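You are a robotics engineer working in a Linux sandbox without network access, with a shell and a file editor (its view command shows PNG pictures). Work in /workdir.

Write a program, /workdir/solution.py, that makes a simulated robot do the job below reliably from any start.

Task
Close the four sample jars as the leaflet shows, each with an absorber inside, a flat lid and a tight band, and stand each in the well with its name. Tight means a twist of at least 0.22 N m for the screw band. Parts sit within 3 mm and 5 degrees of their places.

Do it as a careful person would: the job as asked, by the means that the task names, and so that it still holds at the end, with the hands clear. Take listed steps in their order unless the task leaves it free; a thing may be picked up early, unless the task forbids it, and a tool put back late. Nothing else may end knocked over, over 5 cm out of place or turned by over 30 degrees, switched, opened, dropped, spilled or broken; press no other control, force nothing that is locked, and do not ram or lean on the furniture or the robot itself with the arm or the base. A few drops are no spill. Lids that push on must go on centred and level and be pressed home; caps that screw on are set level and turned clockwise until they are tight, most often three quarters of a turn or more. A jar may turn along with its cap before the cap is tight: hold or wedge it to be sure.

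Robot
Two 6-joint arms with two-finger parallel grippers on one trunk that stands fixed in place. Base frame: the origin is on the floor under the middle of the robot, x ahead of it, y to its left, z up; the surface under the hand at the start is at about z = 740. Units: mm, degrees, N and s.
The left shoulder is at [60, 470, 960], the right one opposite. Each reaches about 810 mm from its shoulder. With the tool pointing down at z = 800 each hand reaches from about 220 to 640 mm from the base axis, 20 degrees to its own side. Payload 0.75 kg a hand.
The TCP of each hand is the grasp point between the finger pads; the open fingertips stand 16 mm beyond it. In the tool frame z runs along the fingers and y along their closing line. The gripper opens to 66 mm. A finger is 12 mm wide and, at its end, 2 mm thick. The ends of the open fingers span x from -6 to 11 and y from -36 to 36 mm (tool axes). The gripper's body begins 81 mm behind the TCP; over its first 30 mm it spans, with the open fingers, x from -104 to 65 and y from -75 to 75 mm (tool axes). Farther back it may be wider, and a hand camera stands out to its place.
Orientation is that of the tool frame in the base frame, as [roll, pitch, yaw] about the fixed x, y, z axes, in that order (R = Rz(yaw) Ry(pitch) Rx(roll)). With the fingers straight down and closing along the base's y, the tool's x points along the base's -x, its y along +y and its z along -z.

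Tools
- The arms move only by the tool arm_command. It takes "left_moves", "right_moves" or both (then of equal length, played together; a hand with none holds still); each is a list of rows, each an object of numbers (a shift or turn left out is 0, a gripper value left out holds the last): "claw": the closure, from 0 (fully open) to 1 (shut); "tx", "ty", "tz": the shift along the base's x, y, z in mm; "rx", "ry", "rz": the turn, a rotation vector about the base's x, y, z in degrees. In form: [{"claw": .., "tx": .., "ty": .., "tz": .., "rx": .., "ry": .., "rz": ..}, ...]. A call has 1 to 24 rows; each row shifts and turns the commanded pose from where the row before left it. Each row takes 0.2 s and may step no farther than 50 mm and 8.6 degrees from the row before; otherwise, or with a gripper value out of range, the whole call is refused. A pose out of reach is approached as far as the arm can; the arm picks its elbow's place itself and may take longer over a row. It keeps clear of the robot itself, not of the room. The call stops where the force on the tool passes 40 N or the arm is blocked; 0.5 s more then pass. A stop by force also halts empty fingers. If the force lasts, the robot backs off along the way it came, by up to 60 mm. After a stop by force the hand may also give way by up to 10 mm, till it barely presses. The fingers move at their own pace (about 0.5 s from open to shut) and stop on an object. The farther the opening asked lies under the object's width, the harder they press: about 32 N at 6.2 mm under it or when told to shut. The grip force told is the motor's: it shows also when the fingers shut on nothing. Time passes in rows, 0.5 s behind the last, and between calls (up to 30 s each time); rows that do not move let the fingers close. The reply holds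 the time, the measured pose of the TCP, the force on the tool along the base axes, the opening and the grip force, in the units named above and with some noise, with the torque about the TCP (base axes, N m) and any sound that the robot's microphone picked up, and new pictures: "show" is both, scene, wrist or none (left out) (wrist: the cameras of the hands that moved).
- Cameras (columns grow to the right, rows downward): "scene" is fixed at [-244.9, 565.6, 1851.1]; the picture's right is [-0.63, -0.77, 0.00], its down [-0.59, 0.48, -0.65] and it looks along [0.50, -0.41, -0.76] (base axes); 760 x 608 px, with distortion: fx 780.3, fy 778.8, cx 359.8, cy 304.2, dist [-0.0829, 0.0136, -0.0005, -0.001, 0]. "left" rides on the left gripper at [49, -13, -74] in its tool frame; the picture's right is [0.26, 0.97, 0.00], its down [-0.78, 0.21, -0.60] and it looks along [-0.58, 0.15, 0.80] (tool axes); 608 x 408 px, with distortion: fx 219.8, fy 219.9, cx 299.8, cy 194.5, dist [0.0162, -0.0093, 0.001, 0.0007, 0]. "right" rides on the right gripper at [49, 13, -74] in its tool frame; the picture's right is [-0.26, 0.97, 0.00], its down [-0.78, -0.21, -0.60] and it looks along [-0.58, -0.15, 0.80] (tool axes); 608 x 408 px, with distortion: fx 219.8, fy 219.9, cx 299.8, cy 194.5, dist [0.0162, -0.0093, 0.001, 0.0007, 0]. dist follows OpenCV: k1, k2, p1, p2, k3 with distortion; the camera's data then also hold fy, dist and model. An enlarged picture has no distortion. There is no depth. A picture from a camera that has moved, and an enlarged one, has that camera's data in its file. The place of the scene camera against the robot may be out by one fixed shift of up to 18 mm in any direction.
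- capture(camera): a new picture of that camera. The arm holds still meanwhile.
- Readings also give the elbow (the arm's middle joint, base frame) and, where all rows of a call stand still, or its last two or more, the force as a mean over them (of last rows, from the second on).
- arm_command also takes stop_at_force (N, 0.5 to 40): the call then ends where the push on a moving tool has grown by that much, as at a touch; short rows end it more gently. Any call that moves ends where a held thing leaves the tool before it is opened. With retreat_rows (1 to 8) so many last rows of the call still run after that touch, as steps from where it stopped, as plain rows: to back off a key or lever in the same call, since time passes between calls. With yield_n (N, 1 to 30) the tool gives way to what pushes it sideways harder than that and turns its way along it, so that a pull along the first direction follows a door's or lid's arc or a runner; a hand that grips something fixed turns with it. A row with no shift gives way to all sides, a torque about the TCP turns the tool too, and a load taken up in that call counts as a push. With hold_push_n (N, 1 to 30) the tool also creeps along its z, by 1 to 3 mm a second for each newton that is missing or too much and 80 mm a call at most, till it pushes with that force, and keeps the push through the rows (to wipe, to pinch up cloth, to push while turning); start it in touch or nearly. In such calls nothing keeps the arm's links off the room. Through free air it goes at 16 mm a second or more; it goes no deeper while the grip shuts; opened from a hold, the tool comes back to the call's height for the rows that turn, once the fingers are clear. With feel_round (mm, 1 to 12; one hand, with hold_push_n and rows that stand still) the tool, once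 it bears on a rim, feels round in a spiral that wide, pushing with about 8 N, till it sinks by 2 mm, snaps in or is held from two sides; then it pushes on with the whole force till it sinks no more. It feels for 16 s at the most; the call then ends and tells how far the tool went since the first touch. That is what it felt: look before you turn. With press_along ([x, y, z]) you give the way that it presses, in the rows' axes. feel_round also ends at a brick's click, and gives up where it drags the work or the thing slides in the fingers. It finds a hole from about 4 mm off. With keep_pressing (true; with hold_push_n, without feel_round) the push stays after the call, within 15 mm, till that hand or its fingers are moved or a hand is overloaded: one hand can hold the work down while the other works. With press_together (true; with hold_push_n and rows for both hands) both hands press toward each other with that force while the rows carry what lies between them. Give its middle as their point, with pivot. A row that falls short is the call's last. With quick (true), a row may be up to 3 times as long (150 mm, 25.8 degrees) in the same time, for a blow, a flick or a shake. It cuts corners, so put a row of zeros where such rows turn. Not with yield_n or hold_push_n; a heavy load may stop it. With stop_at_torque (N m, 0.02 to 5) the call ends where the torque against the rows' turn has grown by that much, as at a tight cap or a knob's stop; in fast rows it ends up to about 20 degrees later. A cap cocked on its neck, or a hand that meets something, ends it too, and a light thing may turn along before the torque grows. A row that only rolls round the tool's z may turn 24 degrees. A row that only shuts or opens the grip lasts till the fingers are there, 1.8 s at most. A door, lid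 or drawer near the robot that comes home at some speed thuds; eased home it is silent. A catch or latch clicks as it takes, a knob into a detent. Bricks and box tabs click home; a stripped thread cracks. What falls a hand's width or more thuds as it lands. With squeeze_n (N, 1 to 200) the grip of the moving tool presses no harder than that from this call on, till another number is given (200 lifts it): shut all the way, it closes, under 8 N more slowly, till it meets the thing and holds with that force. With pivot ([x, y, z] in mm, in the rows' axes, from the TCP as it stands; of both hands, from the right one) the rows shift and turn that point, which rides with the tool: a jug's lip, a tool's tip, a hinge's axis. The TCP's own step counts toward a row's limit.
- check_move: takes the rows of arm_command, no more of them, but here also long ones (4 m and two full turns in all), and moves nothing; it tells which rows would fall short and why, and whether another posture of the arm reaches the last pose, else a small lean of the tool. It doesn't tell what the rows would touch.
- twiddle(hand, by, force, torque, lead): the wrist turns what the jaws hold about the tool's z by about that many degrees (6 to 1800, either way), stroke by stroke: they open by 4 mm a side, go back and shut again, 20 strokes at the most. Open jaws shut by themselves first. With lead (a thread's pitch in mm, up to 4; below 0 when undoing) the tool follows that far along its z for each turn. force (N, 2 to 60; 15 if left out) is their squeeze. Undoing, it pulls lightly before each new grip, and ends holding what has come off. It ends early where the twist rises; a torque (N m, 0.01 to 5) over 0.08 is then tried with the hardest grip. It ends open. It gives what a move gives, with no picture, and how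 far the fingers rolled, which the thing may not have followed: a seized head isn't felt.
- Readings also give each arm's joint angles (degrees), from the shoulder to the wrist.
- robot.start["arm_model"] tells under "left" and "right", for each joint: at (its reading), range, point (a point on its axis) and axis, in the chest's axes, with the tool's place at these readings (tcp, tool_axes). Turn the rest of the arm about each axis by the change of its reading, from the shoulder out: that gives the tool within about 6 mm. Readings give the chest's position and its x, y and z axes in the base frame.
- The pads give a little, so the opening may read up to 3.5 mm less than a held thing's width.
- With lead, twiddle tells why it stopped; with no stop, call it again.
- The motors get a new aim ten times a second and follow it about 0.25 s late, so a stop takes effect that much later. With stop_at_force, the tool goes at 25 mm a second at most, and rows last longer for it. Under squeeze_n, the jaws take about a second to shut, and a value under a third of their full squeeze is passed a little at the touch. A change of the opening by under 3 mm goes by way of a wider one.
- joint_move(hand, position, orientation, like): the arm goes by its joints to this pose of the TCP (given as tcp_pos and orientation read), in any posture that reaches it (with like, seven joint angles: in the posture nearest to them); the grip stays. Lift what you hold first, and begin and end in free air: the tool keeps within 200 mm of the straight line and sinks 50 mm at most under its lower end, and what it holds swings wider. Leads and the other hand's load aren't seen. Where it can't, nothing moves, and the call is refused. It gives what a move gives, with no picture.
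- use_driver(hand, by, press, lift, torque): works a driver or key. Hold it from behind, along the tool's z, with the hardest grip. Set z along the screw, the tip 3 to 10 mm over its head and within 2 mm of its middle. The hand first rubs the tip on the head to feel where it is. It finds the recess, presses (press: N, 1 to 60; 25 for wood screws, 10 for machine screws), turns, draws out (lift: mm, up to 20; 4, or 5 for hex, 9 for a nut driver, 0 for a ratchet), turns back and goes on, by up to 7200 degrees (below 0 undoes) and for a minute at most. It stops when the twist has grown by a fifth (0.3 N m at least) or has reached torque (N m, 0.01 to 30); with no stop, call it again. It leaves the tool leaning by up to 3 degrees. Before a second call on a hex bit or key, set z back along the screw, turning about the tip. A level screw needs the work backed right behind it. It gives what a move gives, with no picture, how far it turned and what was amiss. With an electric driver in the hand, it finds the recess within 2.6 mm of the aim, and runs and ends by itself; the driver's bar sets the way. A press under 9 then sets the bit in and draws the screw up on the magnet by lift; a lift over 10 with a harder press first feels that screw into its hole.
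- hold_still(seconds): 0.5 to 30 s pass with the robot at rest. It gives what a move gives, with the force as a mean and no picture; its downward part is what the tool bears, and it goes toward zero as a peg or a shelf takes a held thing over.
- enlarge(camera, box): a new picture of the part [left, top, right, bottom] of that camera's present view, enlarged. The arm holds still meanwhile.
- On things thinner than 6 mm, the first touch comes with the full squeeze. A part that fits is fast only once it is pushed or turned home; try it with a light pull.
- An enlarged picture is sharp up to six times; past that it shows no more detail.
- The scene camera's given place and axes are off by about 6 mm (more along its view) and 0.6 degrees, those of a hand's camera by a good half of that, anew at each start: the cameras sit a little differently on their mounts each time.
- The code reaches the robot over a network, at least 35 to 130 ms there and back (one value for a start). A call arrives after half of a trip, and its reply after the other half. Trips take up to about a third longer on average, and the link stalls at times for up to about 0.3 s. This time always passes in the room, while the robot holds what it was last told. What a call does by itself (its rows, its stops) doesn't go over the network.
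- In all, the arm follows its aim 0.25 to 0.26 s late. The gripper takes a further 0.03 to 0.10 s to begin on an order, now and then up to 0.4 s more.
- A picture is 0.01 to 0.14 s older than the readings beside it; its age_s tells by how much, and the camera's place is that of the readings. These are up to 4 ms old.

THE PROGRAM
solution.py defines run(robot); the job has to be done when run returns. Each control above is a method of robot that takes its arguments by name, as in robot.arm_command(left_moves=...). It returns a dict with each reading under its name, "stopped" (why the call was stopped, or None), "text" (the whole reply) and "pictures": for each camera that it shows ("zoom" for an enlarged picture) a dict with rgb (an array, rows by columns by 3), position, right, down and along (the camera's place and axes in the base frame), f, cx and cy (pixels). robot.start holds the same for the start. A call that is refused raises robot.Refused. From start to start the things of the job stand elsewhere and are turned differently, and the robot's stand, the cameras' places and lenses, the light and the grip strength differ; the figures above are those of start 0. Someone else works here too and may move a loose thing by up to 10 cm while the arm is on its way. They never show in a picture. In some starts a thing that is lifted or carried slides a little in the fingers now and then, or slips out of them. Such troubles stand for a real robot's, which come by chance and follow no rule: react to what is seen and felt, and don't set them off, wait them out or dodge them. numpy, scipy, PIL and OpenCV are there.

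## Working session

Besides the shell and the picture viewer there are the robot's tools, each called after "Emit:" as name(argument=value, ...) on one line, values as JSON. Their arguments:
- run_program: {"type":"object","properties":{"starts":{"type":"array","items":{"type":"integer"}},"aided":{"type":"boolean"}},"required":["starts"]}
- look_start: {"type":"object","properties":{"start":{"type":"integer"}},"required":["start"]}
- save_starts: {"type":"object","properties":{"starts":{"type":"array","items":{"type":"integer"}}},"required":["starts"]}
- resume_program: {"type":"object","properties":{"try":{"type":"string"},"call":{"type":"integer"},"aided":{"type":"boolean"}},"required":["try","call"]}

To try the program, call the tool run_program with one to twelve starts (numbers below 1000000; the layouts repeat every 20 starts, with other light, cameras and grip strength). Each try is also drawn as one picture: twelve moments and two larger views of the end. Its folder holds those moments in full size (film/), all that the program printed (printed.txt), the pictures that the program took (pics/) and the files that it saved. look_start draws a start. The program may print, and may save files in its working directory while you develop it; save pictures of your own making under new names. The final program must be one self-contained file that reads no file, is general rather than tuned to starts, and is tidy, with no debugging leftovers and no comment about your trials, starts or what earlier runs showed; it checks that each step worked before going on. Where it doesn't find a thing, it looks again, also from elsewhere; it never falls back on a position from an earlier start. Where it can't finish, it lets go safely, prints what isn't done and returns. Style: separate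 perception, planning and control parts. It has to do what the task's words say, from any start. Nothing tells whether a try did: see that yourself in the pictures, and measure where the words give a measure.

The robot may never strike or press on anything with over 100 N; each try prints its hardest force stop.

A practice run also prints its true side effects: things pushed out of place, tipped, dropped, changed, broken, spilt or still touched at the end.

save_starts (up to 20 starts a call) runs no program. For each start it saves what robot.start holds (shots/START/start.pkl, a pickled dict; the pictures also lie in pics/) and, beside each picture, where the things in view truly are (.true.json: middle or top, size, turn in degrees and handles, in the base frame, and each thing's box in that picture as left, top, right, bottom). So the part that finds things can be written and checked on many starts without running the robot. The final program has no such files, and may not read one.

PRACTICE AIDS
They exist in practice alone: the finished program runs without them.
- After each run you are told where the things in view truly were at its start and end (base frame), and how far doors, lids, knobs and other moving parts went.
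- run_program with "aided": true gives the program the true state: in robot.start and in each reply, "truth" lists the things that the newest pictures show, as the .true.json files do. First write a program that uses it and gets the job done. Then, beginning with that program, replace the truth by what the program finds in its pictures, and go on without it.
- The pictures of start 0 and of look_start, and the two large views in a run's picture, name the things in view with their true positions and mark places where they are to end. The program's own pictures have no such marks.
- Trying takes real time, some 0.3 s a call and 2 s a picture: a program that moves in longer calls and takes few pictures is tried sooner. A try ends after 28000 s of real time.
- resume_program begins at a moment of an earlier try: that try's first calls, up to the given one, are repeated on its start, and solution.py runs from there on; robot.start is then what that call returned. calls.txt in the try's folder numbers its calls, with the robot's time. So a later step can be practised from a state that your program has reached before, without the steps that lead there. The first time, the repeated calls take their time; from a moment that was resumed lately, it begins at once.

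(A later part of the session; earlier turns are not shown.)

Emit:
run_program(starts=[105,109,110,111,112,113,114,115,116,117,118,119], aided=true)

```text
start 105: the program ran to its end; ended at 1737 s after 1043 calls; force stops 0; side effects: none; picture: runs/035_start105/film.png
truly, at the start (base frame, mm): jar holder middle [536.0, 60.0, 753.0], turned -82.0 degrees; tomato jar middle [324.0, 123.0, 769.0], turned 172.0 degrees; small absorber sachet middle [590.0, 441.0, 760.0], turned -100.0 degrees; flat lid middle [486.0, -136.0, 766.0], turned -90.0 degrees; spinach jar middle [399.0, 238.0, 769.0], turned 176.0 degrees; small absorber sachet middle [581.0, 386.0, 760.0], turned -100.0 degrees; flat lid middle [575.0, -136.0, 766.0], turned -90.0 degrees; pumpkin jar middle [655.0, 409.0, 769.0], turned -81.0 degrees; small absorber sachet middle [571.0, 331.0, 760.0], turned -100.0 degrees; flat lid middle [575.0, -225.0, 766.0], turned -90.0 degrees; beet jar middle [365.0, 442.0, 784.0], turned 47.0 degrees; small absorber sachet middle [561.0, 276.0, 760.0], turned -100.0 degrees; flat lid middle [575.0, -314.0, 766.0], turned -90.0 degrees; screw band middle [394.0, -409.0, 747.0], turned -101.0 degrees; screw band middle [342.0, -16.0, 747.0], turned 148.0 degrees; screw band middle [309.0, -214.0, 747.0], turned -8.0 degrees
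truly, at the end (base frame, mm): jar holder middle [525.0, 64.0, 753.0], turned -83.0 degrees; tomato jar middle [570.0, 117.0, 779.0], turned 155.0 degrees; flat lid middle [582.0, 26.0, 807.0], turned -96.0 degrees; spinach jar middle [581.0, 25.0, 779.0], turned 139.0 degrees; flat lid middle [569.0, 117.0, 807.0], turned -112.0 degrees; pumpkin jar middle [482.0, 105.0, 779.0], turned -139.0 degrees; flat lid middle [482.0, 105.0, 807.0], turned -71.0 degrees; beet jar middle [494.0, 14.0, 779.0], turned -45.0 degrees; flat lid middle [494.0, 15.0, 807.0], turned -71.0 degrees; screw band middle [581.0, 25.0, 805.0], turned -161.0 degrees; screw band middle [570.0, 117.0, 805.0], turned 43.0 degrees; screw band middle [482.0, 105.0, 805.0], turned 150.0 degrees; screw band middle [494.0, 14.0, 805.0], turned 16.0 degrees; jar board middle [476.0, 377.0, 747.0], turned -100.0 degrees; lid board middle [486.0, -225.0, 752.0], turned -90.0 degrees
All four jars are closed and stand in their wells.

start 109: the program ran to its end; ended at 1741 s after 1012 calls; force stops 0; side effects: none; picture: runs/035_start109/film.png
truly, at the start (base frame, mm): jar holder middle [553.0, 84.0, 753.0], turned 0.0 degrees; tomato jar middle [377.0, 4.0, 769.0], turned -53.0 degrees; small absorber sachet middle [560.0, 471.0, 760.0], turned -91.0 degrees; flat lid middle [462.0, -172.0, 766.0], turned -85.0 degrees; spinach jar middle [472.0, 351.0, 784.0], turned -66.0 degrees; small absorber sachet middle [559.0, 415.0, 760.0], turned -91.0 degrees; flat lid middle [551.0, -164.0, 766.0], turned -85.0 degrees; pumpkin jar middle [616.0, 505.0, 777.0], turned -178.0 degrees; small absorber sachet middle [558.0, 359.0, 760.0], turned -91.0 degrees; flat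 lid middle [559.0, -252.0, 766.0], turned -85.0 degrees; beet jar middle [370.0, 301.0, 784.0], turned -35.0 degrees; small absorber sachet middle [557.0, 303.0, 760.0], turned -91.0 degrees; flat lid middle [567.0, -341.0, 766.0], turned -85.0 degrees; screw band middle [686.0, -239.0, 747.0], turned 156.0 degrees; screw band middle [309.0, -271.0, 755.0], turned -150.0 degrees; screw band middle [431.0, -308.0, 762.0], turned 58.0 degrees
truly, at the end (base frame, mm): jar holder middle [445.0, 76.0, 753.0], turned 0.0 degrees; tomato jar middle [398.0, 127.0, 779.0], turned -50.0 degrees; flat lid middle [399.0, 40.0, 807.0], turned -79.0 degrees; spinach jar middle [490.0, 128.0, 779.0], turned -114.0 degrees; flat lid middle [490.0, 128.0, 807.0], turned -28.0 degrees; pumpkin jar middle [398.0, 41.0, 779.0], turned 58.0 degrees; beet jar middle [486.0, 43.0, 788.0], turned -95.0 degrees; small absorber sachet middle [475.0, 45.0, 791.0], turned -97.0 degrees; flat lid middle [397.0, 128.0, 817.0], turned 20.0 degrees; screw band middle [398.0, 40.0, 805.0], turned 171.0 degrees; screw band middle [490.0, 128.0, 805.0], turned 70.0 degrees; screw band middle [431.0, -308.0, 762.0], turned 58.0 degrees; screw band middle [398.0, 127.0, 809.0], turned -118.0 degrees; jar board middle [459.0, 389.0, 747.0], turned -91.0 degrees; lid board middle [470.0, -260.0, 752.0], turned -85.0 degrees
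Setback: the beet jar is not ready for its lid.
Setback: no way to put the lid down.
Setback: no way to put the lid down.
Setback: no way to put the lid down.
Setback: the beet jar is not ready for its lid.
Setback: the beet jar is not ready for its lid.
Setback: the beet jar is not ready for its lid.
Setback: the band is no longer where it was.
Setback: no way to put the lid down.
Setback: no way to put the lid down.
Setback: no way to put the lid down.
Setback: the tomato jar is not ready for its band.
Setback: the tomato jar is not ready for its band.
Setback: the tomato jar is not ready for its band.
Setback: the holder is not where it was.
Setback: the holder is not where it was.
Setback: the holder is not where it was.
Setback: the holder is not where it was.
Not done: the beet jar has no lid; the tomato jar has no band; the holder is not back in its place.

start 110: the program ran to its end; ended at 1921 s after 1114 calls; force stops 0; side effects: none; picture: runs/035_start110/film.png
truly, at the start (base frame, mm): jar holder middle [546.0, 75.0, 753.0], turned -7.0 degrees; tomato jar middle [486.0, 297.0, 784.0], turned 95.0 degrees; small absorber sachet middle [575.0, 447.0, 760.0], turned -96.0 degrees; flat lid middle [506.0, -133.0, 766.0], turned -90.0 degrees; spinach jar middle [659.0, 442.0, 769.0], turned 5.0 degrees; small absorber sachet middle [569.0, 391.0, 760.0], turned -96.0 degrees; flat lid middle [595.0, -133.0, 766.0], turned -90.0 degrees; pumpkin jar middle [324.0, 166.0, 769.0], turned -115.0 degrees; small absorber sachet middle [563.0, 336.0, 760.0], turned -96.0 degrees; flat lid middle [596.0, -222.0, 766.0], turned -90.0 degrees; beet jar middle [347.0, 445.0, 784.0], turned 174.0 degrees; small absorber sachet middle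 [556.0, 280.0, 760.0], turned -96.0 degrees; flat lid middle [597.0, -311.0, 766.0], turned -90.0 degrees; screw band middle [362.0, -300.0, 758.0], turned -79.0 degrees; screw band middle [345.0, -11.0, 747.0], turned 4.0 degrees; screw band middle [311.0, -105.0, 747.0], turned 96.0 degrees
truly, at the end (base frame, mm): jar holder middle [537.0, 67.0, 753.0], turned -8.0 degrees; tomato jar middle [497.0, 124.0, 779.0], turned 32.0 degrees; flat lid middle [485.0, 38.0, 807.0], turned -61.0 degrees; spinach jar middle [588.0, 113.0, 779.0], turned -61.0 degrees; flat lid middle [589.0, 113.0, 807.0], turned -52.0 degrees; pumpkin jar middle [486.0, 38.0, 779.0], turned -131.0 degrees; flat lid middle [497.0, 124.0, 807.0], turned -109.0 degrees; beet jar middle [577.0, 25.0, 779.0], turned 99.0 degrees; flat lid middle [576.0, 26.0, 807.0], turned -60.0 degrees; screw band middle [577.0, 25.0, 806.0], turned -179.0 degrees; screw band middle [588.0, 113.0, 805.0], turned -21.0 degrees; screw band middle [497.0, 124.0, 805.0], turned -2.0 degrees; screw band middle [421.0, -155.0, 762.0], turned -171.0 degrees; jar board middle [466.0, 375.0, 747.0], turned -96.0 degrees; lid board middle [507.0, -222.0, 752.0], turned -90.0 degrees
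Setback: the pumpkin jar is not ready for its band.
Setback: the pumpkin jar is not ready for its band.
Setback: the pumpkin jar is not ready for its band.
Setback: the pumpkin jar is not ready for its band.
Not done: the pumpkin jar has no band.

start 111: the program ran to its end; ended at 1306 s after 786 calls; force stops 1, the hardest at 40 N; side effects: none; picture: runs/035_start111/film.png
truly, at the start (base frame, mm): jar holder middle [422.0, 33.0, 753.0], turned 111.0 degrees; tomato jar middle [661.0, 365.0, 777.0], turned 79.0 degrees; small absorber sachet middle [605.0, 410.0, 760.0], turned -94.0 degrees; flat lid middle [495.0, -189.0, 766.0], turned -96.0 degrees; spinach jar middle [442.0, 356.0, 784.0], turned -43.0 degrees; small absorber sachet middle [601.0, 354.0, 760.0], turned -94.0 degrees; flat lid middle [584.0, -198.0, 766.0], turned -96.0 degrees; pumpkin jar middle [403.0, 259.0, 784.0], turned 73.0 degrees; small absorber sachet middle [597.0, 298.0, 760.0], turned -94.0 degrees; flat lid middle [575.0, -287.0, 766.0], turned -96.0 degrees; beet jar middle [599.0, 481.0, 769.0], turned -133.0 degrees; small absorber sachet middle [593.0, 242.0, 760.0], turned -94.0 degrees; flat lid middle [566.0, -375.0, 766.0], turned -96.0 degrees; screw band middle [368.0, -142.0, 757.0], turned 100.0 degrees; screw band middle [424.0, -276.0, 762.0], turned 108.0 degrees; screw band middle [314.0, -281.0, 747.0], turned 20.0 degrees
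truly, at the end (base frame, mm): jar holder middle [418.0, 35.0, 753.0], turned 107.0 degrees; tomato jar middle [661.0, 365.0, 776.0], turned 79.0 degrees; small absorber sachet middle [604.0, 410.0, 760.0], turned -94.0 degrees; flat lid middle [354.0, 62.0, 807.0], turned -54.0 degrees; spinach jar middle [355.0, 63.0, 779.0], turned -91.0 degrees; flat lid middle [439.0, 89.0, 807.0], turned -21.0 degrees; pumpkin jar middle [467.0, 2.0, 779.0], turned 11.0 degrees; flat lid middle [466.0, 2.0, 807.0], turned -140.0 degrees; beet jar middle [439.0, 89.0, 779.0], turned -179.0 degrees; flat lid middle [566.0, -375.0, 766.0], turned -96.0 degrees; screw band middle [355.0, 63.0, 805.0], turned -1.0 degrees; screw band middle [442.0, 96.0, 810.0], turned -137.0 degrees; screw band middle [314.0, -281.0, 747.0], turned 20.0 degrees; screw band middle [467.0, 2.0, 805.0], turned -153.0 degrees; jar board middle [499.0, 333.0, 747.0], turned -94.0 degrees; lid board middle [486.0, -278.0, 752.0], turned -96.0 degrees
Setback: the holder is not yet in reach.
Setback: the fingers missed the holder.
Setback: the left arm stopped: stopped in row 1 (left hand): the force on the tool passed its limit at 40 N (the readings are from after the stop); the commanded pose is now the measured one.
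Setback: no way to grasp the jar.
Setback: no way to grasp the jar.
Setback: no way to grasp the jar.
Setback: no way to grasp the jar.
Setback: the beet jar is not ready for its band.
Setback: the beet jar is not ready for its band.
Setback: the beet jar is not ready for its band.
Setback: the beet jar is not ready for its band.
Not done: the tomato jar is not in its well; the beet jar has no band.

start 112: the program ran to its end; ended at 1565 s after 903 calls; force stops 1, the hardest at 45 N; side effects: none; picture: runs/035_start112/film.png
truly, at the start (base frame, mm): jar holder middle [420.0, 35.0, 753.0], turned 93.0 degrees; tomato jar middle [399.0, 178.0, 776.0], turned -22.0 degrees; small absorber sachet middle [474.0, 423.0, 760.0], turned -80.0 degrees; flat lid middle [401.0, -173.0, 766.0], turned -86.0 degrees; spinach jar middle [303.0, 320.0, 784.0], turned -133.0 degrees; small absorber sachet middle [483.0, 368.0, 760.0], turned -80.0 degrees; flat lid middle [490.0, -166.0, 766.0], turned -86.0 degrees; pumpkin jar middle [240.0, 58.0, 769.0], turned -78.0 degrees; small absorber sachet middle [493.0, 313.0, 760.0], turned -80.0 degrees; flat lid middle [497.0, -255.0, 766.0], turned -86.0 degrees; beet jar middle [285.0, 213.0, 784.0], turned 41.0 degrees; small absorber sachet middle [502.0, 258.0, 760.0], turned -80.0 degrees; flat lid middle [504.0, -343.0, 766.0], turned -86.0 degrees; screw band middle [409.0, -243.0, 762.0], turned -89.0 degrees; screw band middle [291.0, -303.0, 762.0], turned 116.0 degrees; screw band middle [428.0, -373.0, 762.0], turned 23.0 degrees
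truly, at the end (base frame, mm): jar holder middle [421.0, 42.0, 753.0], turned 91.0 degrees; tomato jar middle [492.0, 614.0, 768.0], turned 5.0 degrees; small absorber sachet middle [474.0, 423.0, 760.0], turned -80.0 degrees; flat lid middle [401.0, -173.0, 766.0], turned -86.0 degrees; spinach jar middle [561.0, -7.0, 768.0], turned 92.0 degrees; flat lid middle [455.0, 88.0, 807.0], turned -128.0 degrees; pumpkin jar middle [544.0, 142.0, 768.0], turned -90.0 degrees; flat lid middle [596.0, 67.0, 763.0], turned -58.0 degrees; beet jar middle [455.0, 88.0, 779.0], turned 46.0 degrees; screw band middle [409.0, -243.0, 762.0], turned -89.0 degrees; screw band middle [291.0, -303.0, 762.0], turned 116.0 degrees; screw band middle [455.0, 88.0, 805.0], turned -36.0 degrees; screw band middle [574.0, 142.0, 769.0], turned 92.0 degrees; jar board middle [390.0, 324.0, 747.0], turned -80.0 degrees; lid board middle [408.0, -262.0, 752.0], turned -86.0 degrees
Setback: the left arm stopped: stopped in row 7 (left hand): the held thing left the tool; the commanded pose is now the measured one.
Setback: no jar is to be found.
Setback: the spinach jar is not ready for its lid.
Setback: the left arm stopped: stopped in row 10 (left hand): the force on the tool passed its limit at 45 N (the readings are from after the stop); the commanded pose is now the measured one.
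Setback: no way to put the lid down.
Setback: no way to put the lid down.
Setback: the spinach jar is not ready for its lid.
Setback: the spinach jar is not ready for its lid.
Setback: the spinach jar is not ready for its lid.
Setback: the band is no longer where it was.
Setback: the pumpkin jar is not ready for its band.
Setback: the band is not in the fingers as it should be.
Setback: the band is not in the fingers as it should be.
Setback: the band is not in the fingers as it should be.
Setback: the pumpkin jar is not ready for its band.
Setback: the pumpkin jar is not ready for its band.
Not done: the tomato jar is not in its well; the spinach jar has no lid; the pumpkin jar has no band.

start 113: the program ran to its end; ended at 1716 s after 1010 calls; force stops 0; side effects: none; picture: runs/035_start113/film.png
truly, at the start (base frame, mm): jar holder middle [548.0, 32.0, 753.0], turned -83.0 degrees; tomato jar middle [669.0, 313.0, 769.0], turned 149.0 degrees; small absorber sachet middle [565.0, 410.0, 760.0], turned -93.0 degrees; flat lid middle [490.0, -188.0, 766.0], turned -88.0 degrees; spinach jar middle [466.0, 449.0, 784.0], turned -63.0 degrees; small absorber sachet middle [562.0, 354.0, 760.0], turned -93.0 degrees; flat lid middle [579.0, -184.0, 766.0], turned -88.0 degrees; pumpkin jar middle [417.0, 321.0, 784.0], turned -53.0 degrees; small absorber sachet middle [560.0, 298.0, 760.0], turned -93.0 degrees; flat lid middle [582.0, -273.0, 766.0], turned -88.0 degrees; beet jar middle [308.0, 196.0, 776.0], turned 124.0 degrees; small absorber sachet middle [557.0, 242.0, 760.0], turned -93.0 degrees; flat lid middle [585.0, -362.0, 766.0], turned -88.0 degrees; screw band middle [393.0, -149.0, 762.0], turned -153.0 degrees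; screw band middle [354.0, -47.0, 747.0], turned -21.0 degrees; screw band middle [348.0, -364.0, 757.0], turned -141.0 degrees
truly, at the end (base frame, mm): jar holder middle [542.0, 45.0, 753.0], turned -87.0 degrees; tomato jar middle [590.0, 94.0, 779.0], turned 79.0 degrees; flat lid middle [508.0, -2.0, 807.0], turned -81.0 degrees; spinach jar middle [595.0, 2.0, 779.0], turned -125.0 degrees; flat lid middle [590.0, 93.0, 807.0], turned -28.0 degrees; pumpkin jar middle [502.0, 88.0, 779.0], turned -92.0 degrees; flat lid middle [501.0, 88.0, 807.0], turned -37.0 degrees; beet jar middle [508.0, -3.0, 779.0], turned 158.0 degrees; flat lid middle [596.0, 1.0, 807.0], turned -59.0 degrees; screw band middle [590.0, 94.0, 805.0], turned -65.0 degrees; screw band middle [502.0, 88.0, 805.0], turned 23.0 degrees; screw band middle [595.0, 2.0, 805.0], turned 70.0 degrees; screw band middle [508.0, -3.0, 805.0], turned 3.0 degrees; jar board middle [460.0, 331.0, 747.0], turned -93.0 degrees; lid board middle [493.0, -277.0, 752.0], turned -88.0 degrees
Setback: the jar is no longer where it was.
All four jars are closed and stand in their wells.

start 114: the program ran to its end; ended at 1899 s after 1003 calls; force stops 4, the hardest at 40 N; side effects: none; picture: runs/035_start114/film.png
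truly, at the start (base frame, mm): jar holder middle [497.0, 82.0, 753.0], turned -97.0 degrees; tomato jar middle [505.0, 357.0, 784.0], turned 2.0 degrees; small absorber sachet middle [605.0, 429.0, 760.0], turned -88.0 degrees; flat lid middle [449.0, -164.0, 766.0], turned -74.0 degrees; spinach jar middle [501.0, 431.0, 784.0], turned 8.0 degrees; small absorber sachet middle [607.0, 373.0, 760.0], turned -88.0 degrees; flat lid middle [535.0, -139.0, 766.0], turned -74.0 degrees; pumpkin jar middle [341.0, 119.0, 769.0], turned 88.0 degrees; small absorber sachet middle [609.0, 317.0, 760.0], turned -88.0 degrees; flat lid middle [559.0, -225.0, 766.0], turned -74.0 degrees; beet jar middle [410.0, 423.0, 784.0], turned 40.0 degrees; small absorber sachet middle [611.0, 261.0, 760.0], turned -88.0 degrees; flat lid middle [583.0, -311.0, 766.0], turned -74.0 degrees; screw band middle [353.0, -388.0, 756.0], turned 32.0 degrees; screw band middle [329.0, -18.0, 747.0], turned 133.0 degrees; screw band middle [337.0, -289.0, 759.0], turned -23.0 degrees
truly, at the end (base frame, mm): jar holder middle [488.0, 73.0, 753.0], turned -97.0 degrees; tomato jar middle [544.0, 113.0, 779.0], turned -53.0 degrees; flat lid middle [445.0, 33.0, 807.0], turned -59.0 degrees; spinach jar middle [533.0, 21.0, 779.0], turned -12.0 degrees; flat lid middle [543.0, 113.0, 807.0], turned -139.0 degrees; pumpkin jar middle [457.0, 123.0, 779.0], turned 88.0 degrees; flat lid middle [457.0, 123.0, 807.0], turned -98.0 degrees; beet jar middle [445.0, 33.0, 779.0], turned -19.0 degrees; flat lid middle [532.0, 21.0, 807.0], turned -44.0 degrees; screw band middle [364.0, -391.0, 757.0], turned 56.0 degrees; screw band middle [544.0, 113.0, 805.0], turned -35.0 degrees; screw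 band middle [457.0, 123.0, 805.0], turned 176.0 degrees; screw band middle [533.0, 21.0, 805.0], turned 21.0 degrees; jar board middle [506.0, 341.0, 747.0], turned -88.0 degrees; lid board middle [478.0, -252.0, 752.0], turned -73.0 degrees
Setback: the fingers missed the band.
Setback: the fingers missed the band.
Setback: the right arm stopped: stopped in row 4 (right hand): the force on the tool passed its limit at 40 N (the readings are from after the stop); the commanded pose is now the measured one.
Setback: the right arm stopped: stopped in row 4 (right hand): the force on the tool passed its limit at 40 N (the readings are from after the stop); the commanded pose is now the measured one.
Setback: the right arm stopped: stopped in row 3 (right hand): the force on the tool passed its limit at 40 N (the readings are from after the stop); the commanded pose is now the measured one.
Setback: the right arm stopped: stopped in row 4 (right hand): the force on the tool passed its limit at 40 N (the readings are from after the stop); the commanded pose is now the measured one.
Setback: the fingers missed the band.
Not done: the beet jar has no band.

start 115: the program did not end by itself; ended at 31815 s after 21467 calls; force stops 0; side effects: none; picture: runs/035_start115/film.png
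truly, at the start (base frame, mm): jar holder middle [531.0, 119.0, 753.0], turned 170.0 degrees; tomato jar middle [328.0, 130.0, 769.0], turned 142.0 degrees; small absorber sachet middle [565.0, 501.0, 760.0], turned -75.0 degrees; flat lid middle [498.0, -103.0, 766.0], turned -91.0 degrees; spinach jar middle [360.0, 278.0, 777.0], turned -49.0 degrees; small absorber sachet middle [580.0, 447.0, 760.0], turned -75.0 degrees; flat lid middle [587.0, -103.0, 766.0], turned -91.0 degrees; pumpkin jar middle [532.0, 343.0, 784.0], turned 28.0 degrees; small absorber sachet middle [594.0, 393.0, 760.0], turned -75.0 degrees; flat lid middle [586.0, -192.0, 766.0], turned -91.0 degrees; beet jar middle [641.0, 472.0, 769.0], turned -137.0 degrees; small absorber sachet middle [609.0, 338.0, 760.0], turned -75.0 degrees; flat lid middle [585.0, -281.0, 766.0], turned -91.0 degrees; screw band middle [489.0, -223.0, 762.0], turned 172.0 degrees; screw band middle [666.0, -266.0, 747.0], turned -104.0 degrees; screw band middle [386.0, -100.0, 762.0], turned 49.0 degrees
truly, at the end (base frame, mm): jar holder middle [369.0, 93.0, 753.0], turned 171.0 degrees; tomato jar middle [407.0, 34.0, 779.0], turned 157.0 degrees; flat lid middle [498.0, -103.0, 766.0], turned -91.0 degrees; spinach jar middle [315.0, 50.0, 779.0], turned -120.0 degrees; small absorber sachet middle [580.0, 447.0, 760.0], turned -75.0 degrees; pumpkin jar middle [419.0, 122.0, 779.0], turned -2.0 degrees; small absorber sachet middle [594.0, 393.0, 760.0], turned -75.0 degrees; flat lid middle [586.0, -192.0, 766.0], turned -91.0 degrees; beet jar middle [328.0, 136.0, 779.0], turned 178.0 degrees; small absorber sachet middle [400.0, 30.0, 787.0], turned -57.0 degrees; flat lid middle [585.0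, -281.0, 766.0], turned -91.0 degrees; screw band middle [489.0, -223.0, 762.0], turned 172.0 degrees; screw band middle [666.0, -266.0, 747.0], turned -104.0 degrees; screw band middle [386.0, -100.0, 762.0], turned 49.0 degrees; screw band middle [417.0, -365.0, 747.0], turned -62.0 degrees; jar board middle [490.0, 394.0, 747.0], turned -75.0 degrees

start 116: the program ran to its end; ended at 1702 s after 980 calls; force stops 0; side effects: none; picture: runs/035_start116/film.png
truly, at the start (base frame, mm): jar holder middle [507.0, 38.0, 753.0], turned -91.0 degrees; tomato jar middle [431.0, 208.0, 776.0], turned 158.0 degrees; small absorber sachet middle [586.0, 439.0, 760.0], turned -90.0 degrees; flat lid middle [443.0, -166.0, 766.0], turned -75.0 degrees; spinach jar middle [511.0, 497.0, 777.0], turned -140.0 degrees; small absorber sachet middle [586.0, 383.0, 760.0], turned -90.0 degrees; flat lid middle [529.0, -143.0, 766.0], turned -75.0 degrees; pumpkin jar middle [669.0, 380.0, 769.0], turned -60.0 degrees; small absorber sachet middle [586.0, 327.0, 760.0], turned -90.0 degrees; flat lid middle [553.0, -228.0, 766.0], turned -75.0 degrees; beet jar middle [308.0, 423.0, 769.0], turned -168.0 degrees; small absorber sachet middle [586.0, 271.0, 760.0], turned -90.0 degrees; flat lid middle [577.0, -314.0, 766.0], turned -75.0 degrees; screw band middle [347.0, -258.0, 762.0], turned -86.0 degrees; screw band middle [317.0, -114.0, 747.0], turned -40.0 degrees; screw band middle [320.0, -365.0, 747.0], turned 38.0 degrees
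truly, at the end (base frame, mm): jar holder middle [496.0, 45.0, 753.0], turned -92.0 degrees; tomato jar middle [548.0, 90.0, 779.0], turned -150.0 degrees; flat lid middle [457.0, 0.0, 807.0], turned -62.0 degrees; spinach jar middle [462.0, -7.0, 845.0], turned 49.0 degrees; flat lid middle [547.0, 89.0, 807.0], turned -78.0 degrees; pumpkin jar middle [460.0, 91.0, 779.0], turned -149.0 degrees; flat lid middle [460.0, 92.0, 807.0], turned -64.0 degrees; beet jar middle [457.0, 0.0, 779.0], turned 144.0 degrees; flat lid middle [462.0, -6.0, 873.0], turned -76.0 degrees; screw band middle [462.0, -7.0, 875.0], turned 174.0 degrees; screw band middle [534.0, 84.0, 808.0], turned -102.0 degrees; screw band middle [457.0, -1.0, 809.0], turned 166.0 degrees; screw band middle [460.0, 91.0, 805.0], turned -33.0 degrees; jar board middle [486.0, 355.0, 747.0], turned -90.0 degrees; lid board middle [467.0, -252.0, 752.0], turned -75.0 degrees
Setback: the spinach jar is not ready for its band.
Setback: the band is not in the fingers as it should be.
Setback: the band is not in the fingers as it should be.
Setback: the band is not in the fingers as it should be.
Setback: the spinach jar is not ready for its band.
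Setback: the spinach jar is not ready for its band.
Setback: the spinach jar is not ready for its band.
Setback: the band is no longer where it was.
Setback: the band is not in the fingers as it should be.
Setback: the band is not in the fingers as it should be.
Setback: the band is not in the fingers as it should be.
Setback: the beet jar is not ready for its band.
Setback: the beet jar is not ready for its band.
Setback: the beet jar is not ready for its band.
Setback: the fingers missed the band.
Setback: the fingers missed the band.
Setback: no band sits level on the tomato jar.
Setback: no band sits level on the tomato jar.
Not done: the spinach jar has no band; the beet jar has no band; the tomato jar is not tight.

start 117: the program ran to its end; ended at 1441 s after 867 calls; force stops 0; side effects: none; picture: runs/035_start117/film.png
truly, at the start (base frame, mm): jar holder middle [509.0, 33.0, 753.0], turned -87.0 degrees; tomato jar middle [542.0, 318.0, 784.0], turned 126.0 degrees; small absorber sachet middle [621.0, 456.0, 760.0], turned -90.0 degrees; flat lid middle [450.0, -136.0, 766.0], turned -85.0 degrees; spinach jar middle [678.0, 423.0, 777.0], turned -81.0 degrees; small absorber sachet middle [621.0, 400.0, 760.0], turned -90.0 degrees; flat lid middle [539.0, -128.0, 766.0], turned -85.0 degrees; pumpkin jar middle [468.0, 447.0, 784.0], turned 91.0 degrees; small absorber sachet middle [622.0, 344.0, 760.0], turned -90.0 degrees; flat lid middle [547.0, -216.0, 766.0], turned -85.0 degrees; beet jar middle [323.0, 129.0, 769.0], turned 12.0 degrees; small absorber sachet middle [622.0, 288.0, 760.0], turned -90.0 degrees; flat lid middle [555.0, -305.0, 766.0], turned -85.0 degrees; screw band middle [323.0, 27.0,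 747.0], turned 26.0 degrees; screw band middle [329.0, -275.0, 762.0], turned -156.0 degrees; screw band middle [339.0, -94.0, 760.0], turned -51.0 degrees
truly, at the end (base frame, mm): jar holder middle [501.0, 46.0, 753.0], turned -92.0 degrees; tomato jar middle [553.0, 91.0, 779.0], turned 72.0 degrees; small absorber sachet middle [621.0, 456.0, 760.0], turned -90.0 degrees; flat lid middle [463.0, 1.0, 807.0], turned -92.0 degrees; spinach jar middle [678.0, 423.0, 777.0], turned -81.0 degrees; flat lid middle [554.0, 91.0, 807.0], turned -118.0 degrees; pumpkin jar middle [465.0, 92.0, 779.0], turned -3.0 degrees; flat lid middle [466.0, 92.0, 807.0], turned -118.0 degrees; beet jar middle [463.0, 1.0, 779.0], turned -25.0 degrees; flat lid middle [555.0, -305.0, 766.0], turned -85.0 degrees; screw band middle [465.0, 92.0, 805.0], turned -148.0 degrees; screw band middle [463.0, 1.0, 805.0], turned -166.0 degrees; screw band middle [553.0, 91.0, 805.0], turned -114.0 degrees; screw band middle [482.0, -395.0, 747.0], turned 22.0 degrees; jar board middle [522.0, 371.0, 747.0], turned -90.0 degrees; lid board middle [459.0, -224.0, 752.0], turned -85.0 degrees
Setback: no way to grasp the jar.
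Setback: no way to grasp the jar.
Setback: no way to grasp the jar.
Setback: no way to grasp the jar.
Setback: the band on the pumpkin jar is not tight.
Not done: the spinach jar is not in its well.

start 118: the program did not end by itself; ended at 31646 s after 19473 calls; force stops 0; side effects: none; picture: runs/035_start118/film.png
truly, at the start (base frame, mm): jar holder middle [496.0, 18.0, 753.0], turned 8.0 degrees; tomato jar middle [485.0, 498.0, 769.0], turned 47.0 degrees; small absorber sachet middle [493.0, 421.0, 760.0], turned -77.0 degrees; flat lid middle [432.0, -203.0, 766.0], turned -100.0 degrees; spinach jar middle [314.0, 148.0, 777.0], turned -130.0 degrees; small absorber sachet middle [506.0, 367.0, 760.0], turned -77.0 degrees; flat lid middle [519.0, -218.0, 766.0], turned -100.0 degrees; pumpkin jar middle [334.0, -10.0, 769.0], turned -99.0 degrees; small absorber sachet middle [518.0, 312.0, 760.0], turned -77.0 degrees; flat lid middle [504.0, -306.0, 766.0], turned -100.0 degrees; beet jar middle [395.0, 361.0, 784.0], turned -52.0 degrees; small absorber sachet middle [530.0, 258.0, 760.0], turned -77.0 degrees; flat lid middle [488.0, -394.0, 766.0], turned -100.0 degrees; screw band middle [345.0, -157.0, 762.0], turned 34.0 degrees; screw band middle [299.0, -268.0, 762.0], turned 153.0 degrees; screw band middle [289.0, -382.0, 762.0], turned 171.0 degrees
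truly, at the end (base frame, mm): jar holder middle [374.0, 71.0, 753.0], turned 9.0 degrees; tomato jar middle [321.0, 116.0, 779.0], turned -12.0 degrees; small absorber sachet middle [493.0, 422.0, 760.0], turned -77.0 degrees; flat lid middle [432.0, -203.0, 766.0], turned -100.0 degrees; spinach jar middle [410.0, 130.0, 779.0], turned -85.0 degrees; small absorber sachet middle [417.0, 134.0, 787.0], turned 122.0 degrees; flat lid middle [519.0, -218.0, 766.0], turned -100.0 degrees; pumpkin jar middle [333.0, 28.0, 779.0], turned -100.0 degrees; small absorber sachet middle [340.0, 32.0, 787.0], turned 119.0 degrees; flat lid middle [504.0, -306.0, 766.0], turned -100.0 degrees; beet jar middle [426.0, 42.0, 779.0], turned -82.0 degrees; small absorber sachet middle [419.0, 39.0, 787.0], turned -60.0 degrees; flat lid middle [488.0, -394.0, 766.0], turned -100.0 degrees; screw band middle [345.0, -157.0, 762.0], turned 34.0 degrees; screw band middle [299.0, -268.0, 762.0], turned 153.0 degrees; screw band middle [289.0, -382.0, 762.0], turned 171.0 degrees

start 119: the program ran to its end; ended at 1490 s after 914 calls; force stops 1, the hardest at 40 N; side effects: none; picture: runs/035_start119/film.png
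truly, at the start (base frame, mm): jar holder middle [479.0, 77.0, 753.0], turned 178.0 degrees; tomato jar middle [685.0, 425.0, 769.0], turned 113.0 degrees; small absorber sachet middle [568.0, 436.0, 760.0], turned -87.0 degrees; flat lid middle [451.0, -102.0, 766.0], turned -93.0 degrees; spinach jar middle [480.0, 341.0, 784.0], turned 177.0 degrees; small absorber sachet middle [571.0, 380.0, 760.0], turned -87.0 degrees; flat lid middle [540.0, -107.0, 766.0], turned -93.0 degrees; pumpkin jar middle [467.0, 518.0, 769.0], turned 179.0 degrees; small absorber sachet middle [574.0, 324.0, 760.0], turned -87.0 degrees; flat lid middle [536.0, -195.0, 766.0], turned -93.0 degrees; beet jar middle [324.0, 146.0, 769.0], turned 81.0 degrees; small absorber sachet middle [577.0, 268.0, 760.0], turned -87.0 degrees; flat lid middle [532.0, -284.0, 766.0], turned -93.0 degrees; screw band middle [352.0, -154.0, 762.0], turned -20.0 degrees; screw band middle [344.0, -310.0, 762.0], turned 49.0 degrees; screw band middle [443.0, -285.0, 762.0], turned -117.0 degrees
truly, at the end (base frame, mm): jar holder middle [470.0, 78.0, 753.0], turned 177.0 degrees; tomato jar middle [512.0, 24.0, 779.0], turned 65.0 degrees; small absorber sachet middle [421.0, 110.0, 787.0], turned -16.0 degrees; flat lid middle [512.0, 24.0, 807.0], turned -85.0 degrees; spinach jar middle [421.0, 29.0, 779.0], turned 135.0 degrees; small absorber sachet middle [527.0, 99.0, 782.0], turned 130.0 degrees; flat lid middle [581.0, 61.0, 742.0], turned -120.0 degrees; pumpkin jar middle [521.0, 107.0, 787.0], turned 12.0 degrees; flat lid middle [417.0, 125.0, 810.0], turned -13.0 degrees; beet jar middle [425.0, 115.0, 779.0], turned 67.0 degrees; flat lid middle [421.0, 30.0, 807.0], turned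 -54.0 degrees; screw band middle [357.0, -107.0, 762.0], turned -19.0 degrees; screw band middle [344.0, -310.0, 762.0], turned 49.0 degrees; screw band middle [443.0, -285.0, 762.0], turned -117.0 degrees; screw band middle [512.0, 24.0, 806.0], turned -100.0 degrees; jar board middle [473.0, 348.0, 747.0], turned -87.0 degrees
Setback: the pumpkin jar is not ready for its lid.
Setback: the left arm stopped: stopped in row 8 (left hand): the force on the tool passed its limit at 40 N (the readings are from after the stop); the commanded pose is now the measured one.
Setback: no way to put the lid down.
Setback: no way to put the lid down.
Setback: the pumpkin jar is not ready for its lid.
Setback: the pumpkin jar is not ready for its lid.
Setback: the pumpkin jar is not ready for its lid.
Setback: the lid is no longer where it was.
Setback: no way to put the lid down.
Setback: no way to put the lid down.
Setback: no way to put the lid down.
Setback: the holder is not where it was.
Setback: the holder is not where it was.
Setback: the holder is not where it was.
Setback: the spinach jar is not ready for its band.
Setback: the spinach jar is not ready for its band.
Setback: the spinach jar is not ready for its band.
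Setback: the spinach jar is not ready for its band.
Not done: the pumpkin jar has no lid; the beet jar has no lid; the spinach jar has no band.
```

```bash
cd /workdir; ls runs | tail -13; ls -la runs/035_start115 runs/035_start118 runs/035_start109 | head -40; for s in 115 118; do echo == $s; grep -n "=====" runs/035_start$s/o.txt | tail -3; done
```

```text
034_start103
035_start105
035_start109
035_start110
035_start111
035_start112
035_start113
035_start114
035_start115
035_start116
035_start117
035_start118
035_start119
runs/035_start109:
total 20608
drwxr-xr-x  4 agent agent     4096 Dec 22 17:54 .
drwxr-xr-x 65 agent agent     4096 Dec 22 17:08 ..
-rw-r--r--  1 agent agent    23599 Jan  1  1970 calls.txt
drwxr-xr-x  2 agent agent     4096 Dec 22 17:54 film
-rw-r--r--  1 agent agent  1132155 Jan  1  1970 film.png
-rw-r--r--  1 agent agent    57231 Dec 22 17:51 o.txt
drwxr-xr-x  2 agent agent    20480 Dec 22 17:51 pics
-rw-r--r--  1 agent agent 19737102 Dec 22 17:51 pics.pkl
-rw-r--r--  1 agent agent      876 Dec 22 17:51 printed.txt
-rw-r--r--  1 agent agent   104297 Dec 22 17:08 solution.py

runs/035_start115:
total 4092
drwxr-xr-x  4 agent agent    4096 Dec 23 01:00 .
drwxr-xr-x 65 agent agent    4096 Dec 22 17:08 ..
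-rw-r--r--  1 agent agent  539934 Jan  1  1970 calls.txt
drwxr-xr-x  2 agent agent    4096 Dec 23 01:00 film
-rw-r--r--  1 agent agent 1036878 Jan  1  1970 film.png
-rw-r--r--  1 agent agent 1742544 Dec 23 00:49 o.txt
drwxr-xr-x  2 agent agent  737280 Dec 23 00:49 pics
-rw-r--r--  1 agent agent       0 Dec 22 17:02 printed.txt
-rw-r--r--  1 agent agent  104297 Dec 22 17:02 solution.py

runs/035_start118:
total 4564
drwxr-xr-x  4 agent agent    4096 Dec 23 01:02 .
drwxr-xr-x 65 agent agent    4096 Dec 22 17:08 ..
-rw-r--r--  1 agent agent  488732 Jan  1  1970 calls.txt
drwxr-xr-x  2 agent agent    4096 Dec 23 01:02 film
-rw-r--r--  1 agent agent 1193360 Jan  1  1970 film.png
-rw-r--r--  1 agent agent 2251029 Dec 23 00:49 o.txt
drwxr-xr-x  2 agent agent  606208 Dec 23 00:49 pics
-rw-r--r--  1 agent agent       0 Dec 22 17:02 printed.txt
-rw-r--r--  1 agent agent  104297 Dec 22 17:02 solution.py
== 115
246:===== add_sachet ['tomato'] call 256 real 448 cpu 32
262:===== add_sachet ['pumpkin'] call 282 real 479 cpu 33
278:===== add_sachet ['spinach'] call 311 real 520 cpu 35
== 118
267:===== add_sachet ['pumpkin'] call 319 real 515 cpu 33
283:===== add_sachet ['spinach'] call 346 real 560 cpu 34
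299:===== add_sachet ['tomato'] call 372 real 600 cpu 35
```

```bash
cd /workdir; for s in 115 118; do echo == $s; n=$(grep -n "=====" runs/035_start$s/o.txt | tail -1 | cut -d: -f1); sed -n "$n,$((n+24))p" runs/035_start$s/o.txt | cut -c1-170; done; python tmp/rel.py 035; ls runs/035_start115/pics | sed -n 130,150p
```

```text
== 115
===== add_sachet ['spinach'] call 311 real 520 cpu 35
pic 68 t=540 call=313 add_sachet/choose/inspect
  near None TRUE ([424.0, 126.0, 787.0], 140.0, 180)
pic 69 t=542 call=315 add_sachet/choose/inspect
  near None TRUE ([424.0, 126.0, 787.0], 140.0, 180)
pic 70 t=547 call=317 add_sachet/choose/inspect
  refit None moved None TRUE ([386.0, -100.0, 762.0], 49.0, 0)
  refit ('band', None, array([318.9,  45. , 765.3]), 'tilt', 20.3, 'q', 0.66) moved [-0.7 -2.2  2. ] TRUE ([386.0, -100.0, 762.0], 49.0, 0)
  refit None moved None TRUE ([386.0, -100.0, 762.0], 49.0, 0)
  refit None moved None TRUE ([386.0, -100.0, 762.0], 49.0, 0)
  refit ('band', None, array([336.2, 106.3, 763. ]), 'tilt', 20.1, 'q', 0.69) moved [ 0.2 -0.6 -1.1] TRUE ([386.0, -100.0, 762.0], 49.0, 0)
  refit ('band', None, array([437.4,  99.1, 760.8]), 'tilt', 13.7, 'q', 0.78) moved [ 0.  -0.3 -1.3] TRUE ([386.0, -100.0, 762.0], 49.0, 0)
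pic 71 t=552 call=319 add_sachet/choose/inspect
  near None TRUE ([580.0, 447.0, 760.0], -75.0, 90)
pic 72 t=554 call=321 add_sachet/choose/inspect
  near None TRUE ([580.0, 447.0, 760.0], -75.0, 90)
pic 73 t=557 call=323 add_sachet/choose/inspect
  refit None moved None TRUE ([386.0, -100.0, 762.0], 49.0, 0)
  refit None moved None TRUE ([386.0, -100.0, 762.0], 49.0, 0)
  refit None moved None TRUE ([386.0, -100.0, 762.0], 49.0, 0)
  refit None moved None TRUE ([386.0, -100.0, 762.0], 49.0, 0)
  refit None moved None TRUE ([386.0, -100.0, 762.0], 49.0, 0)
  refit None moved None TRUE ([386.0, -100.0, 762.0], 49.0, 0)
pic 74 t=562 call=325 add_sachet/choose/inspect
  near None TRUE ([594.0, 393.0, 760.0], -75.0, 90)
== 118
===== add_sachet ['tomato'] call 372 real 600 cpu 35
pic 75 t=610 call=374 add_sachet/choose/inspect
  near None TRUE ([493.0, 422.0, 760.0], -77.0, 90)
pic 76 t=612 call=376 add_sachet/choose/inspect
  near None TRUE ([493.0, 422.0, 760.0], -77.0, 90)
pic 77 t=616 call=378 add_sachet/choose/inspect
  refit None moved None TRUE ([345.0, -157.0, 762.0], 34.0, 0)
  refit ('band', None, array([411.1, 132.7, 762.5]), 'tilt', 23.0, 'q', 0.64) moved [ 1.6 -0.5 -0.7] TRUE ([345.0, -157.0, 762.0], 34.0, 0)
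  refit None moved None TRUE ([345.0, -157.0, 762.0], 34.0, 0)
  refit None moved None TRUE ([345.0, -157.0, 762.0], 34.0, 0)
  refit None moved None TRUE ([345.0, -157.0, 762.0], 34.0, 0)
  refit None moved None TRUE ([345.0, -157.0, 762.0], 34.0, 0)
pic 78 t=622 call=380 add_sachet/choose/inspect
  near None TRUE ([493.0, 422.0, 760.0], -77.0, 90)
pic 79 t=623 call=382 add_sachet/choose/inspect
  near None TRUE ([493.0, 422.0, 760.0], -77.0, 90)
pic 80 t=626 call=384 add_sachet/choose/inspect
  refit ('band', None, array([407.4, 112.1, 761.4]), 'tilt', 19.8, 'q', 0.77) moved [-2.4  1.1 -1.1] TRUE ([345.0, -157.0, 762.0], 34.0, 0)
  refit None moved None TRUE ([345.0, -157.0, 762.0], 34.0, 0)
  refit None moved None TRUE ([345.0, -157.0, 762.0], 34.0, 0)
  refit None moved None TRUE ([345.0, -157.0, 762.0], 34.0, 0)
  refit None moved None TRUE ([345.0, -157.0, 762.0], 34.0, 0)
pic 81 t=632 call=386 add_sachet/choose/inspect
  near None TRUE ([417.0, 134.0, 787.0], 122.0, 180)
pic 82 t=633 call=388 add_sachet/choose/inspect
105 b?X l(-0.5,0.9,34) l(-1.3,0.5,33) l(0.8,0.6,32) l(0.0,0.0,33) b(1.9,-1.2,6) b(4.5,-0.2,8)X Lb(-0.8,0.6,6) b(2.2,0.3,9) b?
109 l(-1.4,0.3,33) l(0.0,0.0,33) l(-2.3,3.3,33)X l(0.0,0.0,34) b(0.0,0.0,2) b(1.3,-0.5,6)X b(0.9,0.5,9)X Lb(0.0,0.0,2)
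110 b?X l(-2.4,2.0,33) l(-2.1,2.3,35) l(-0.8,-0.6,34) l(0.5,-0.9,34) b(1.9,-1.2,9)X Lb(0.7,0.7,6) b(1.8,0.8,8) b(1.1,2.0,8) b(0.0,0.0,2)X b(0.0,0.0,2)X b(0.0,0.0,2)X b(0.0,0.0,2)
111 l(-1.4,0.3,34) l(0.0,0.0,33) l(0.9,0.4,33) b(4.5,0.4,13)X b? b(0.4,-0.9,3)
112 l(1.4,-0.4,34) l(0.5,1.3,33)X l(0.0,0.0,32) b(0.0,0.0,5) b?X
113 b?X l(-1.4,0.4,29) l(0.9,0.4,34) l(-1.2,1.6,35) l(-0.5,0.9,33) b(0.0,0.0,4) b(0.9,0.4,4) b(0.0,0.0,7) b?
114 b?X l(0.6,-0.8,35) l(0.5,-0.9,33) l(-0.6,0.8,32) l(-0.9,-0.5,32) b(1.4,-0.3,10) b(1.3,-0.4,4) b?
115 
116 l(0.0,0.0,33) l(-0.4,0.9,34) l(-1.4,0.2,34) l(-1.4,0.4,32) b(1.9,-1.2,8) b(0.0,0.0,5) b(0.8,0.6,9)X b(0.9,0.5,8)X
117 b?X l(0.5,-0.9,34) l(0.9,0.4,34) l(-0.5,0.9,35) b(-0.9,-0.5,5) b(2.6,-1.0,9)X Lb(0.2,-1.4,6) b(0.9,0.5,6)
118 
119 l(-1.0,1.7,35)X l(-0.1,-2.2,34)X l(0.2,1.4,33) l(0.0,0.0,32) b? b?X b?X b?X b?
right lid 37 mean [-0.37  0.4  33.32  0.89] sd [0.95 1.01 1.16]
right band 28 mean [ 1.08 -0.06  6.18  0.61] sd [1.26 0.68 2.89]
left band 4 mean [ 0.03 -0.03  5.    1.  ] sd [0.55 0.84 1.73]
10063_left.png
10065_zoom.json
10065_zoom.png
10067_zoom.json
10067_zoom.png
10069_left.json
10069_left.png
10071_zoom.json
10071_zoom.png
10073_zoom.json
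10073_zoom.png
10075_left.json
10075_left.png
10077_zoom.json
10077_zoom.png
10079_zoom.json
10079_zoom.png
1007_left.json
1007_left.png
10081_left.json
10081_left.png
```

```bash
cd /workdir; cat > tmp/o2.sh <<'E'
#!/bin/bash
# o2.sh run until-pattern before after : lines round the first match, without pic/trim lines
grep -v "joints allow\|^pic\|  trim" /workdir/runs/$1/o.txt | sed -e 's/array(//g; s/np.float64//g; s/None, //g; s/  */ /g; s/\.0,/,/g; s/\.0\]/]/g; s/\.0)/)/g' | grep -m1 -B$3 -A$4 -- "$2" | cut -c1-190
E
chmod +x tmp/o2.sh; for s in 109 119; do echo == $s; tmp/o2.sh 035_start$s "not ready for its lid" 26 4; done
```

```text
== 109
 holder ([373.3, 73. , 767.1]), 1.5, 125, (0.95)) TRUE ([375, 72, 753], 1, 0)
 seated ('lid', [326.1, 124. , 811. ]), 'tilt', 0.2, 'q', 0.97) TRUE ([328, 124, 807], -25, 0)
===== add_lid ['beet'] call 448 real 1390 cpu 43
 holder ([372.5, 72.1, 766.8]), 1.6, 127, (0.93)) TRUE ([375, 72, 753], 1, 0)
 seated ('jar', 'beet', [419.2, 38.4, 785.1]), 'tilt', 0, 'q', 0.94) TRUE ([420, 38, 779], -50, 0)
 near ('lid', [ 568.6, -339.7, 764.3]), 'tilt', 0.1, 'q', 1) TRUE ([567, -341, 766], -85, 0)
 grip 66.0 -> 65.8 at [ 568.84 -338.84 797.07] lean 16 F [3.7 0.7 5.2] q [14. 37. 89. -2. 39. 20.]
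 refit ('lid', [ 568.4, -339.8, 766.1]), 'tilt', 0.2, 'q', 0.97) moved [-0.2 -0.1 1.8] TRUE ([567, -341, 766], -85, 0)
 grip 0.0 -> 50.8 at [ 568.46 -339. 779.81] lean 17 F [-9.3 -2.8 0.4] q [14. 38. 90. -3. 35. 22.]
 holder ([372.5, 71.7, 766.9]), 1.8, 88, (0.89)) TRUE ([375, 72, 753], 1, 0)
 seated ('jar', 'beet', [419.3, 38.1, 785.2]), 'tilt', 0, 'q', 0.97) TRUE ([420, 38, 779], -50, 0)
 refit ('lid', [417.6, 41.4, 833.5]), 'tilt', 0.5, 'q', 0.98) moved [0.7 1. 1. ] TRUE ([418, 41, 831], -24, 0)
 held ('lid', [417.6, 41.4, 833.5]), 'tilt', 0.5, 'q', 0.98) in tool [ 2.72 -0.09 12.46] w 50.8
 RELEASE right lid [417.08, 38.26, 814.75] tilt 0.5 TRUE ([418, 38, 812], -24, 1) ([422, 38, 779], -54, 0) [-4, 0, 33]
 grip 59.6 -> 59.8 at [416.45 38.1 827.53] lean 18 F [-1.2 -1.9 1.6] q [53. 51. 55. 7. 57. -8.]
 holder ([372.7, 72. , 767. ]), 1.6, 127, (0.93)) TRUE ([375, 72, 753], 1, 0)
 seated ('lid', [417.8, 38.6, 811.8]), 'tilt', 4.9, 'q', 0.93) TRUE ([418, 38, 809], -24, 5)
 holder ([371.7, 71.1, 766.6]), 2.2, 128, (0.84)) TRUE ([375, 72, 753], 1, 0)
 seated ('lid', [417. , 37.8, 810.6]), 'tilt', 5, 'q', 0.92) TRUE ([418, 38, 809], -24, 5)
 grip 66.0 -> 66.0 at [420.6 37.55 838.61] lean 1 F [-19.3 21.8 -0.7] q [51. 52. 50. -1. 78. 50.]
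 refit ('lid', [417.1, 38.4, 810.8]), 'tilt', 4.4, 'q', 0.94) moved [0.1 0.6 0.3] TRUE ([418, 38, 809], -24, 5)
 grip 0.0 -> 51.3 at [420.82 38.19 819.64] lean 1 F [ 3.1 -2.5 1.5] q [51. 52. 53. -1. 74. 50.]
 holder ([372. , 71.3, 766. ]), 1.7, 69, (0.82)) TRUE ([375, 72, 753], 1, 0)
 holder ([371.2, 71.5, 766.6]), 1.6, 118, (0.9)) TRUE ([375, 72, 753], 1, 0)
 holder ([371.7, 71.3, 766.3]), 1.9, 95, (0.86)) TRUE ([375, 72, 753], 1, 0)
 seated ('jar', 'beet', [410.2, 41.3, 789.5]), 'tilt', 13.8, 'q', 0.61) TRUE ([416, 39, 789], -95, 36)
!! Setback: the beet jar is not ready for its lid.
!! Setback: no way to put the lid down.
!! Setback: no way to put the lid down.
!! Setback: no way to put the lid down.
 holder ([372.6, 72.1, 767. ]), 1.6, 122, (0.85)) TRUE ([375, 72, 753], 1, 0)
== 119
 grip 32.9 -> 33.3 at [325.36 116.48 822.97] lean 55 F [-6.3 12.9 1.4] q [ 65. 58. 58. -29. 111. 144.]
===== <lambda> [] call 384 real 1287 cpu 38
 holder ([372.1, 89. , 767. ]), 177.6, 94, (0.82)) TRUE ([370, 90, 753], 178, 0)
===== add_lid ['pumpkin'] call 387 real 1292 cpu 39
 holder None TRUE ([370, 90, 753], 178, 0)
 seated ('jar', 'pumpkin', [420.2, 123.2, 785.3]), 'tilt', 0, 'q', 0.88) TRUE ([417, 125, 779], 134, 0)
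 near ('lid', [ 542.1, -109.7, 766.9]), 'tilt', 0.1, 'q', 0.97) TRUE ([540, -107, 766], -93, 0)
 refit ('lid', [ 541.9, -110.1, 768.6]), 'tilt', 0.2, 'q', 0.96) moved [-0.2 -0.4 1.7] TRUE ([540, -107, 766], -93, 0)
 grip 0.0 -> 51.1 at [ 536.5 -110.06 779.3 ] lean 34 F [4.7 6.2 1. ] q [ 45. 49. 76. -41. 36. 68.]
 holder None TRUE ([370, 90, 753], 178, 0)
 seated ('jar', 'pumpkin', [420.2, 123.5, 785.3]), 'tilt', 0, 'q', 0.89) TRUE ([417, 125, 779], 134, 0)
 refit ('lid', [420.8, 125.1, 832.2]), 'tilt', 0.4, 'q', 0.96) moved [ 0.1 -0.2 -0. ] TRUE ([417, 127, 829], -32, 0)
 held ('lid', [420.8, 125.1, 832.2]), 'tilt', 0.4, 'q', 0.96) in tool [ 1.58 -0.15 11.89] w 51.1
 RELEASE right lid [420.07, 123.48, 816.82] tilt 0.9 TRUE ([416, 125, 814], -33, 1) ([418, 125, 779], 133, 0) [-2, 0, 35]
 grip 60.1 -> 59.8 at [414.98 119.67 827.31] lean 34 F [ 6.5 10.8 4.9] q [60. 58. 47. -0. 41. -7.]
 holder None TRUE ([370, 90, 753], 178, 0)
 seated ('lid', [415.3, 126.7, 811.4]), 'tilt', 8.2, 'q', 0.97) TRUE ([412, 128, 809], -33, 8)
 holder ([372.3, 88.7, 766.3]), 177.5, 115, (0.79)) TRUE ([370, 90, 753], 178, 0)
 seated ('lid', [415.9, 125.3, 809.9]), 'tilt', 7.6, 'q', 0.98) TRUE ([412, 128, 809], -33, 8)
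 grip 66.0 -> 66.0 at [423.59 120.57 839.93] lean 10 F [ 2. -2.6 4.4] q [41. 44. 64. 6. 83. 14.]
 refit ('lid', [415.9, 125.6, 810.2]), 'tilt', 7.8, 'q', 1) moved [-0. 0.3 0.3] TRUE ([412, 128, 809], -33, 8)
 grip 0.0 -> 51.4 at [420.36 122.85 820.58] lean 10 F [ 4.2 -4. 0.4] q [41. 45. 67. 6. 80. 13.]
 holder ([372.5, 88.7, 766.5]), 177.1, 64, (0.94)) TRUE ([370, 90, 753], 178, 0)
 holder ([372.3, 88.8, 766.8]), 177.6, 93, (0.89)) TRUE ([370, 90, 753], 178, 0)
 holder ([372.3, 89. , 768.1]), 177.3, 80, (0.83)) TRUE ([370, 90, 753], 178, 0)
 holder ([372.4, 88.3, 766.4]), 177.1, 68, (0.97)) TRUE ([370, 90, 753], 178, 0)
!! Setback: the pumpkin jar is not ready for its lid.
 force 460 [ 0. 0.9 37.5] recover/put_aside/bring_over/travel/slide/follow/send
 refit ('lid', [462.5, 254.3, 810.7]), 'tilt', 5.8, 'q', 0.68) moved [ 0.1 -1.2 5.6] TRUE ([456, 258, 814], -34, 8)
 refit ('lid', [461.9, 254.6, 813.9]), 'tilt', 8.7, 'q', 0.87) moved [-0.6 0.3 3.2] TRUE ([456, 258, 814], -34, 8)
 held ('lid', [461.9, 254.6, 813.9]), 'tilt', 8.7, 'q', 0.87) in tool [ 3.34 -1.04 2.3 ] w 51.2
```

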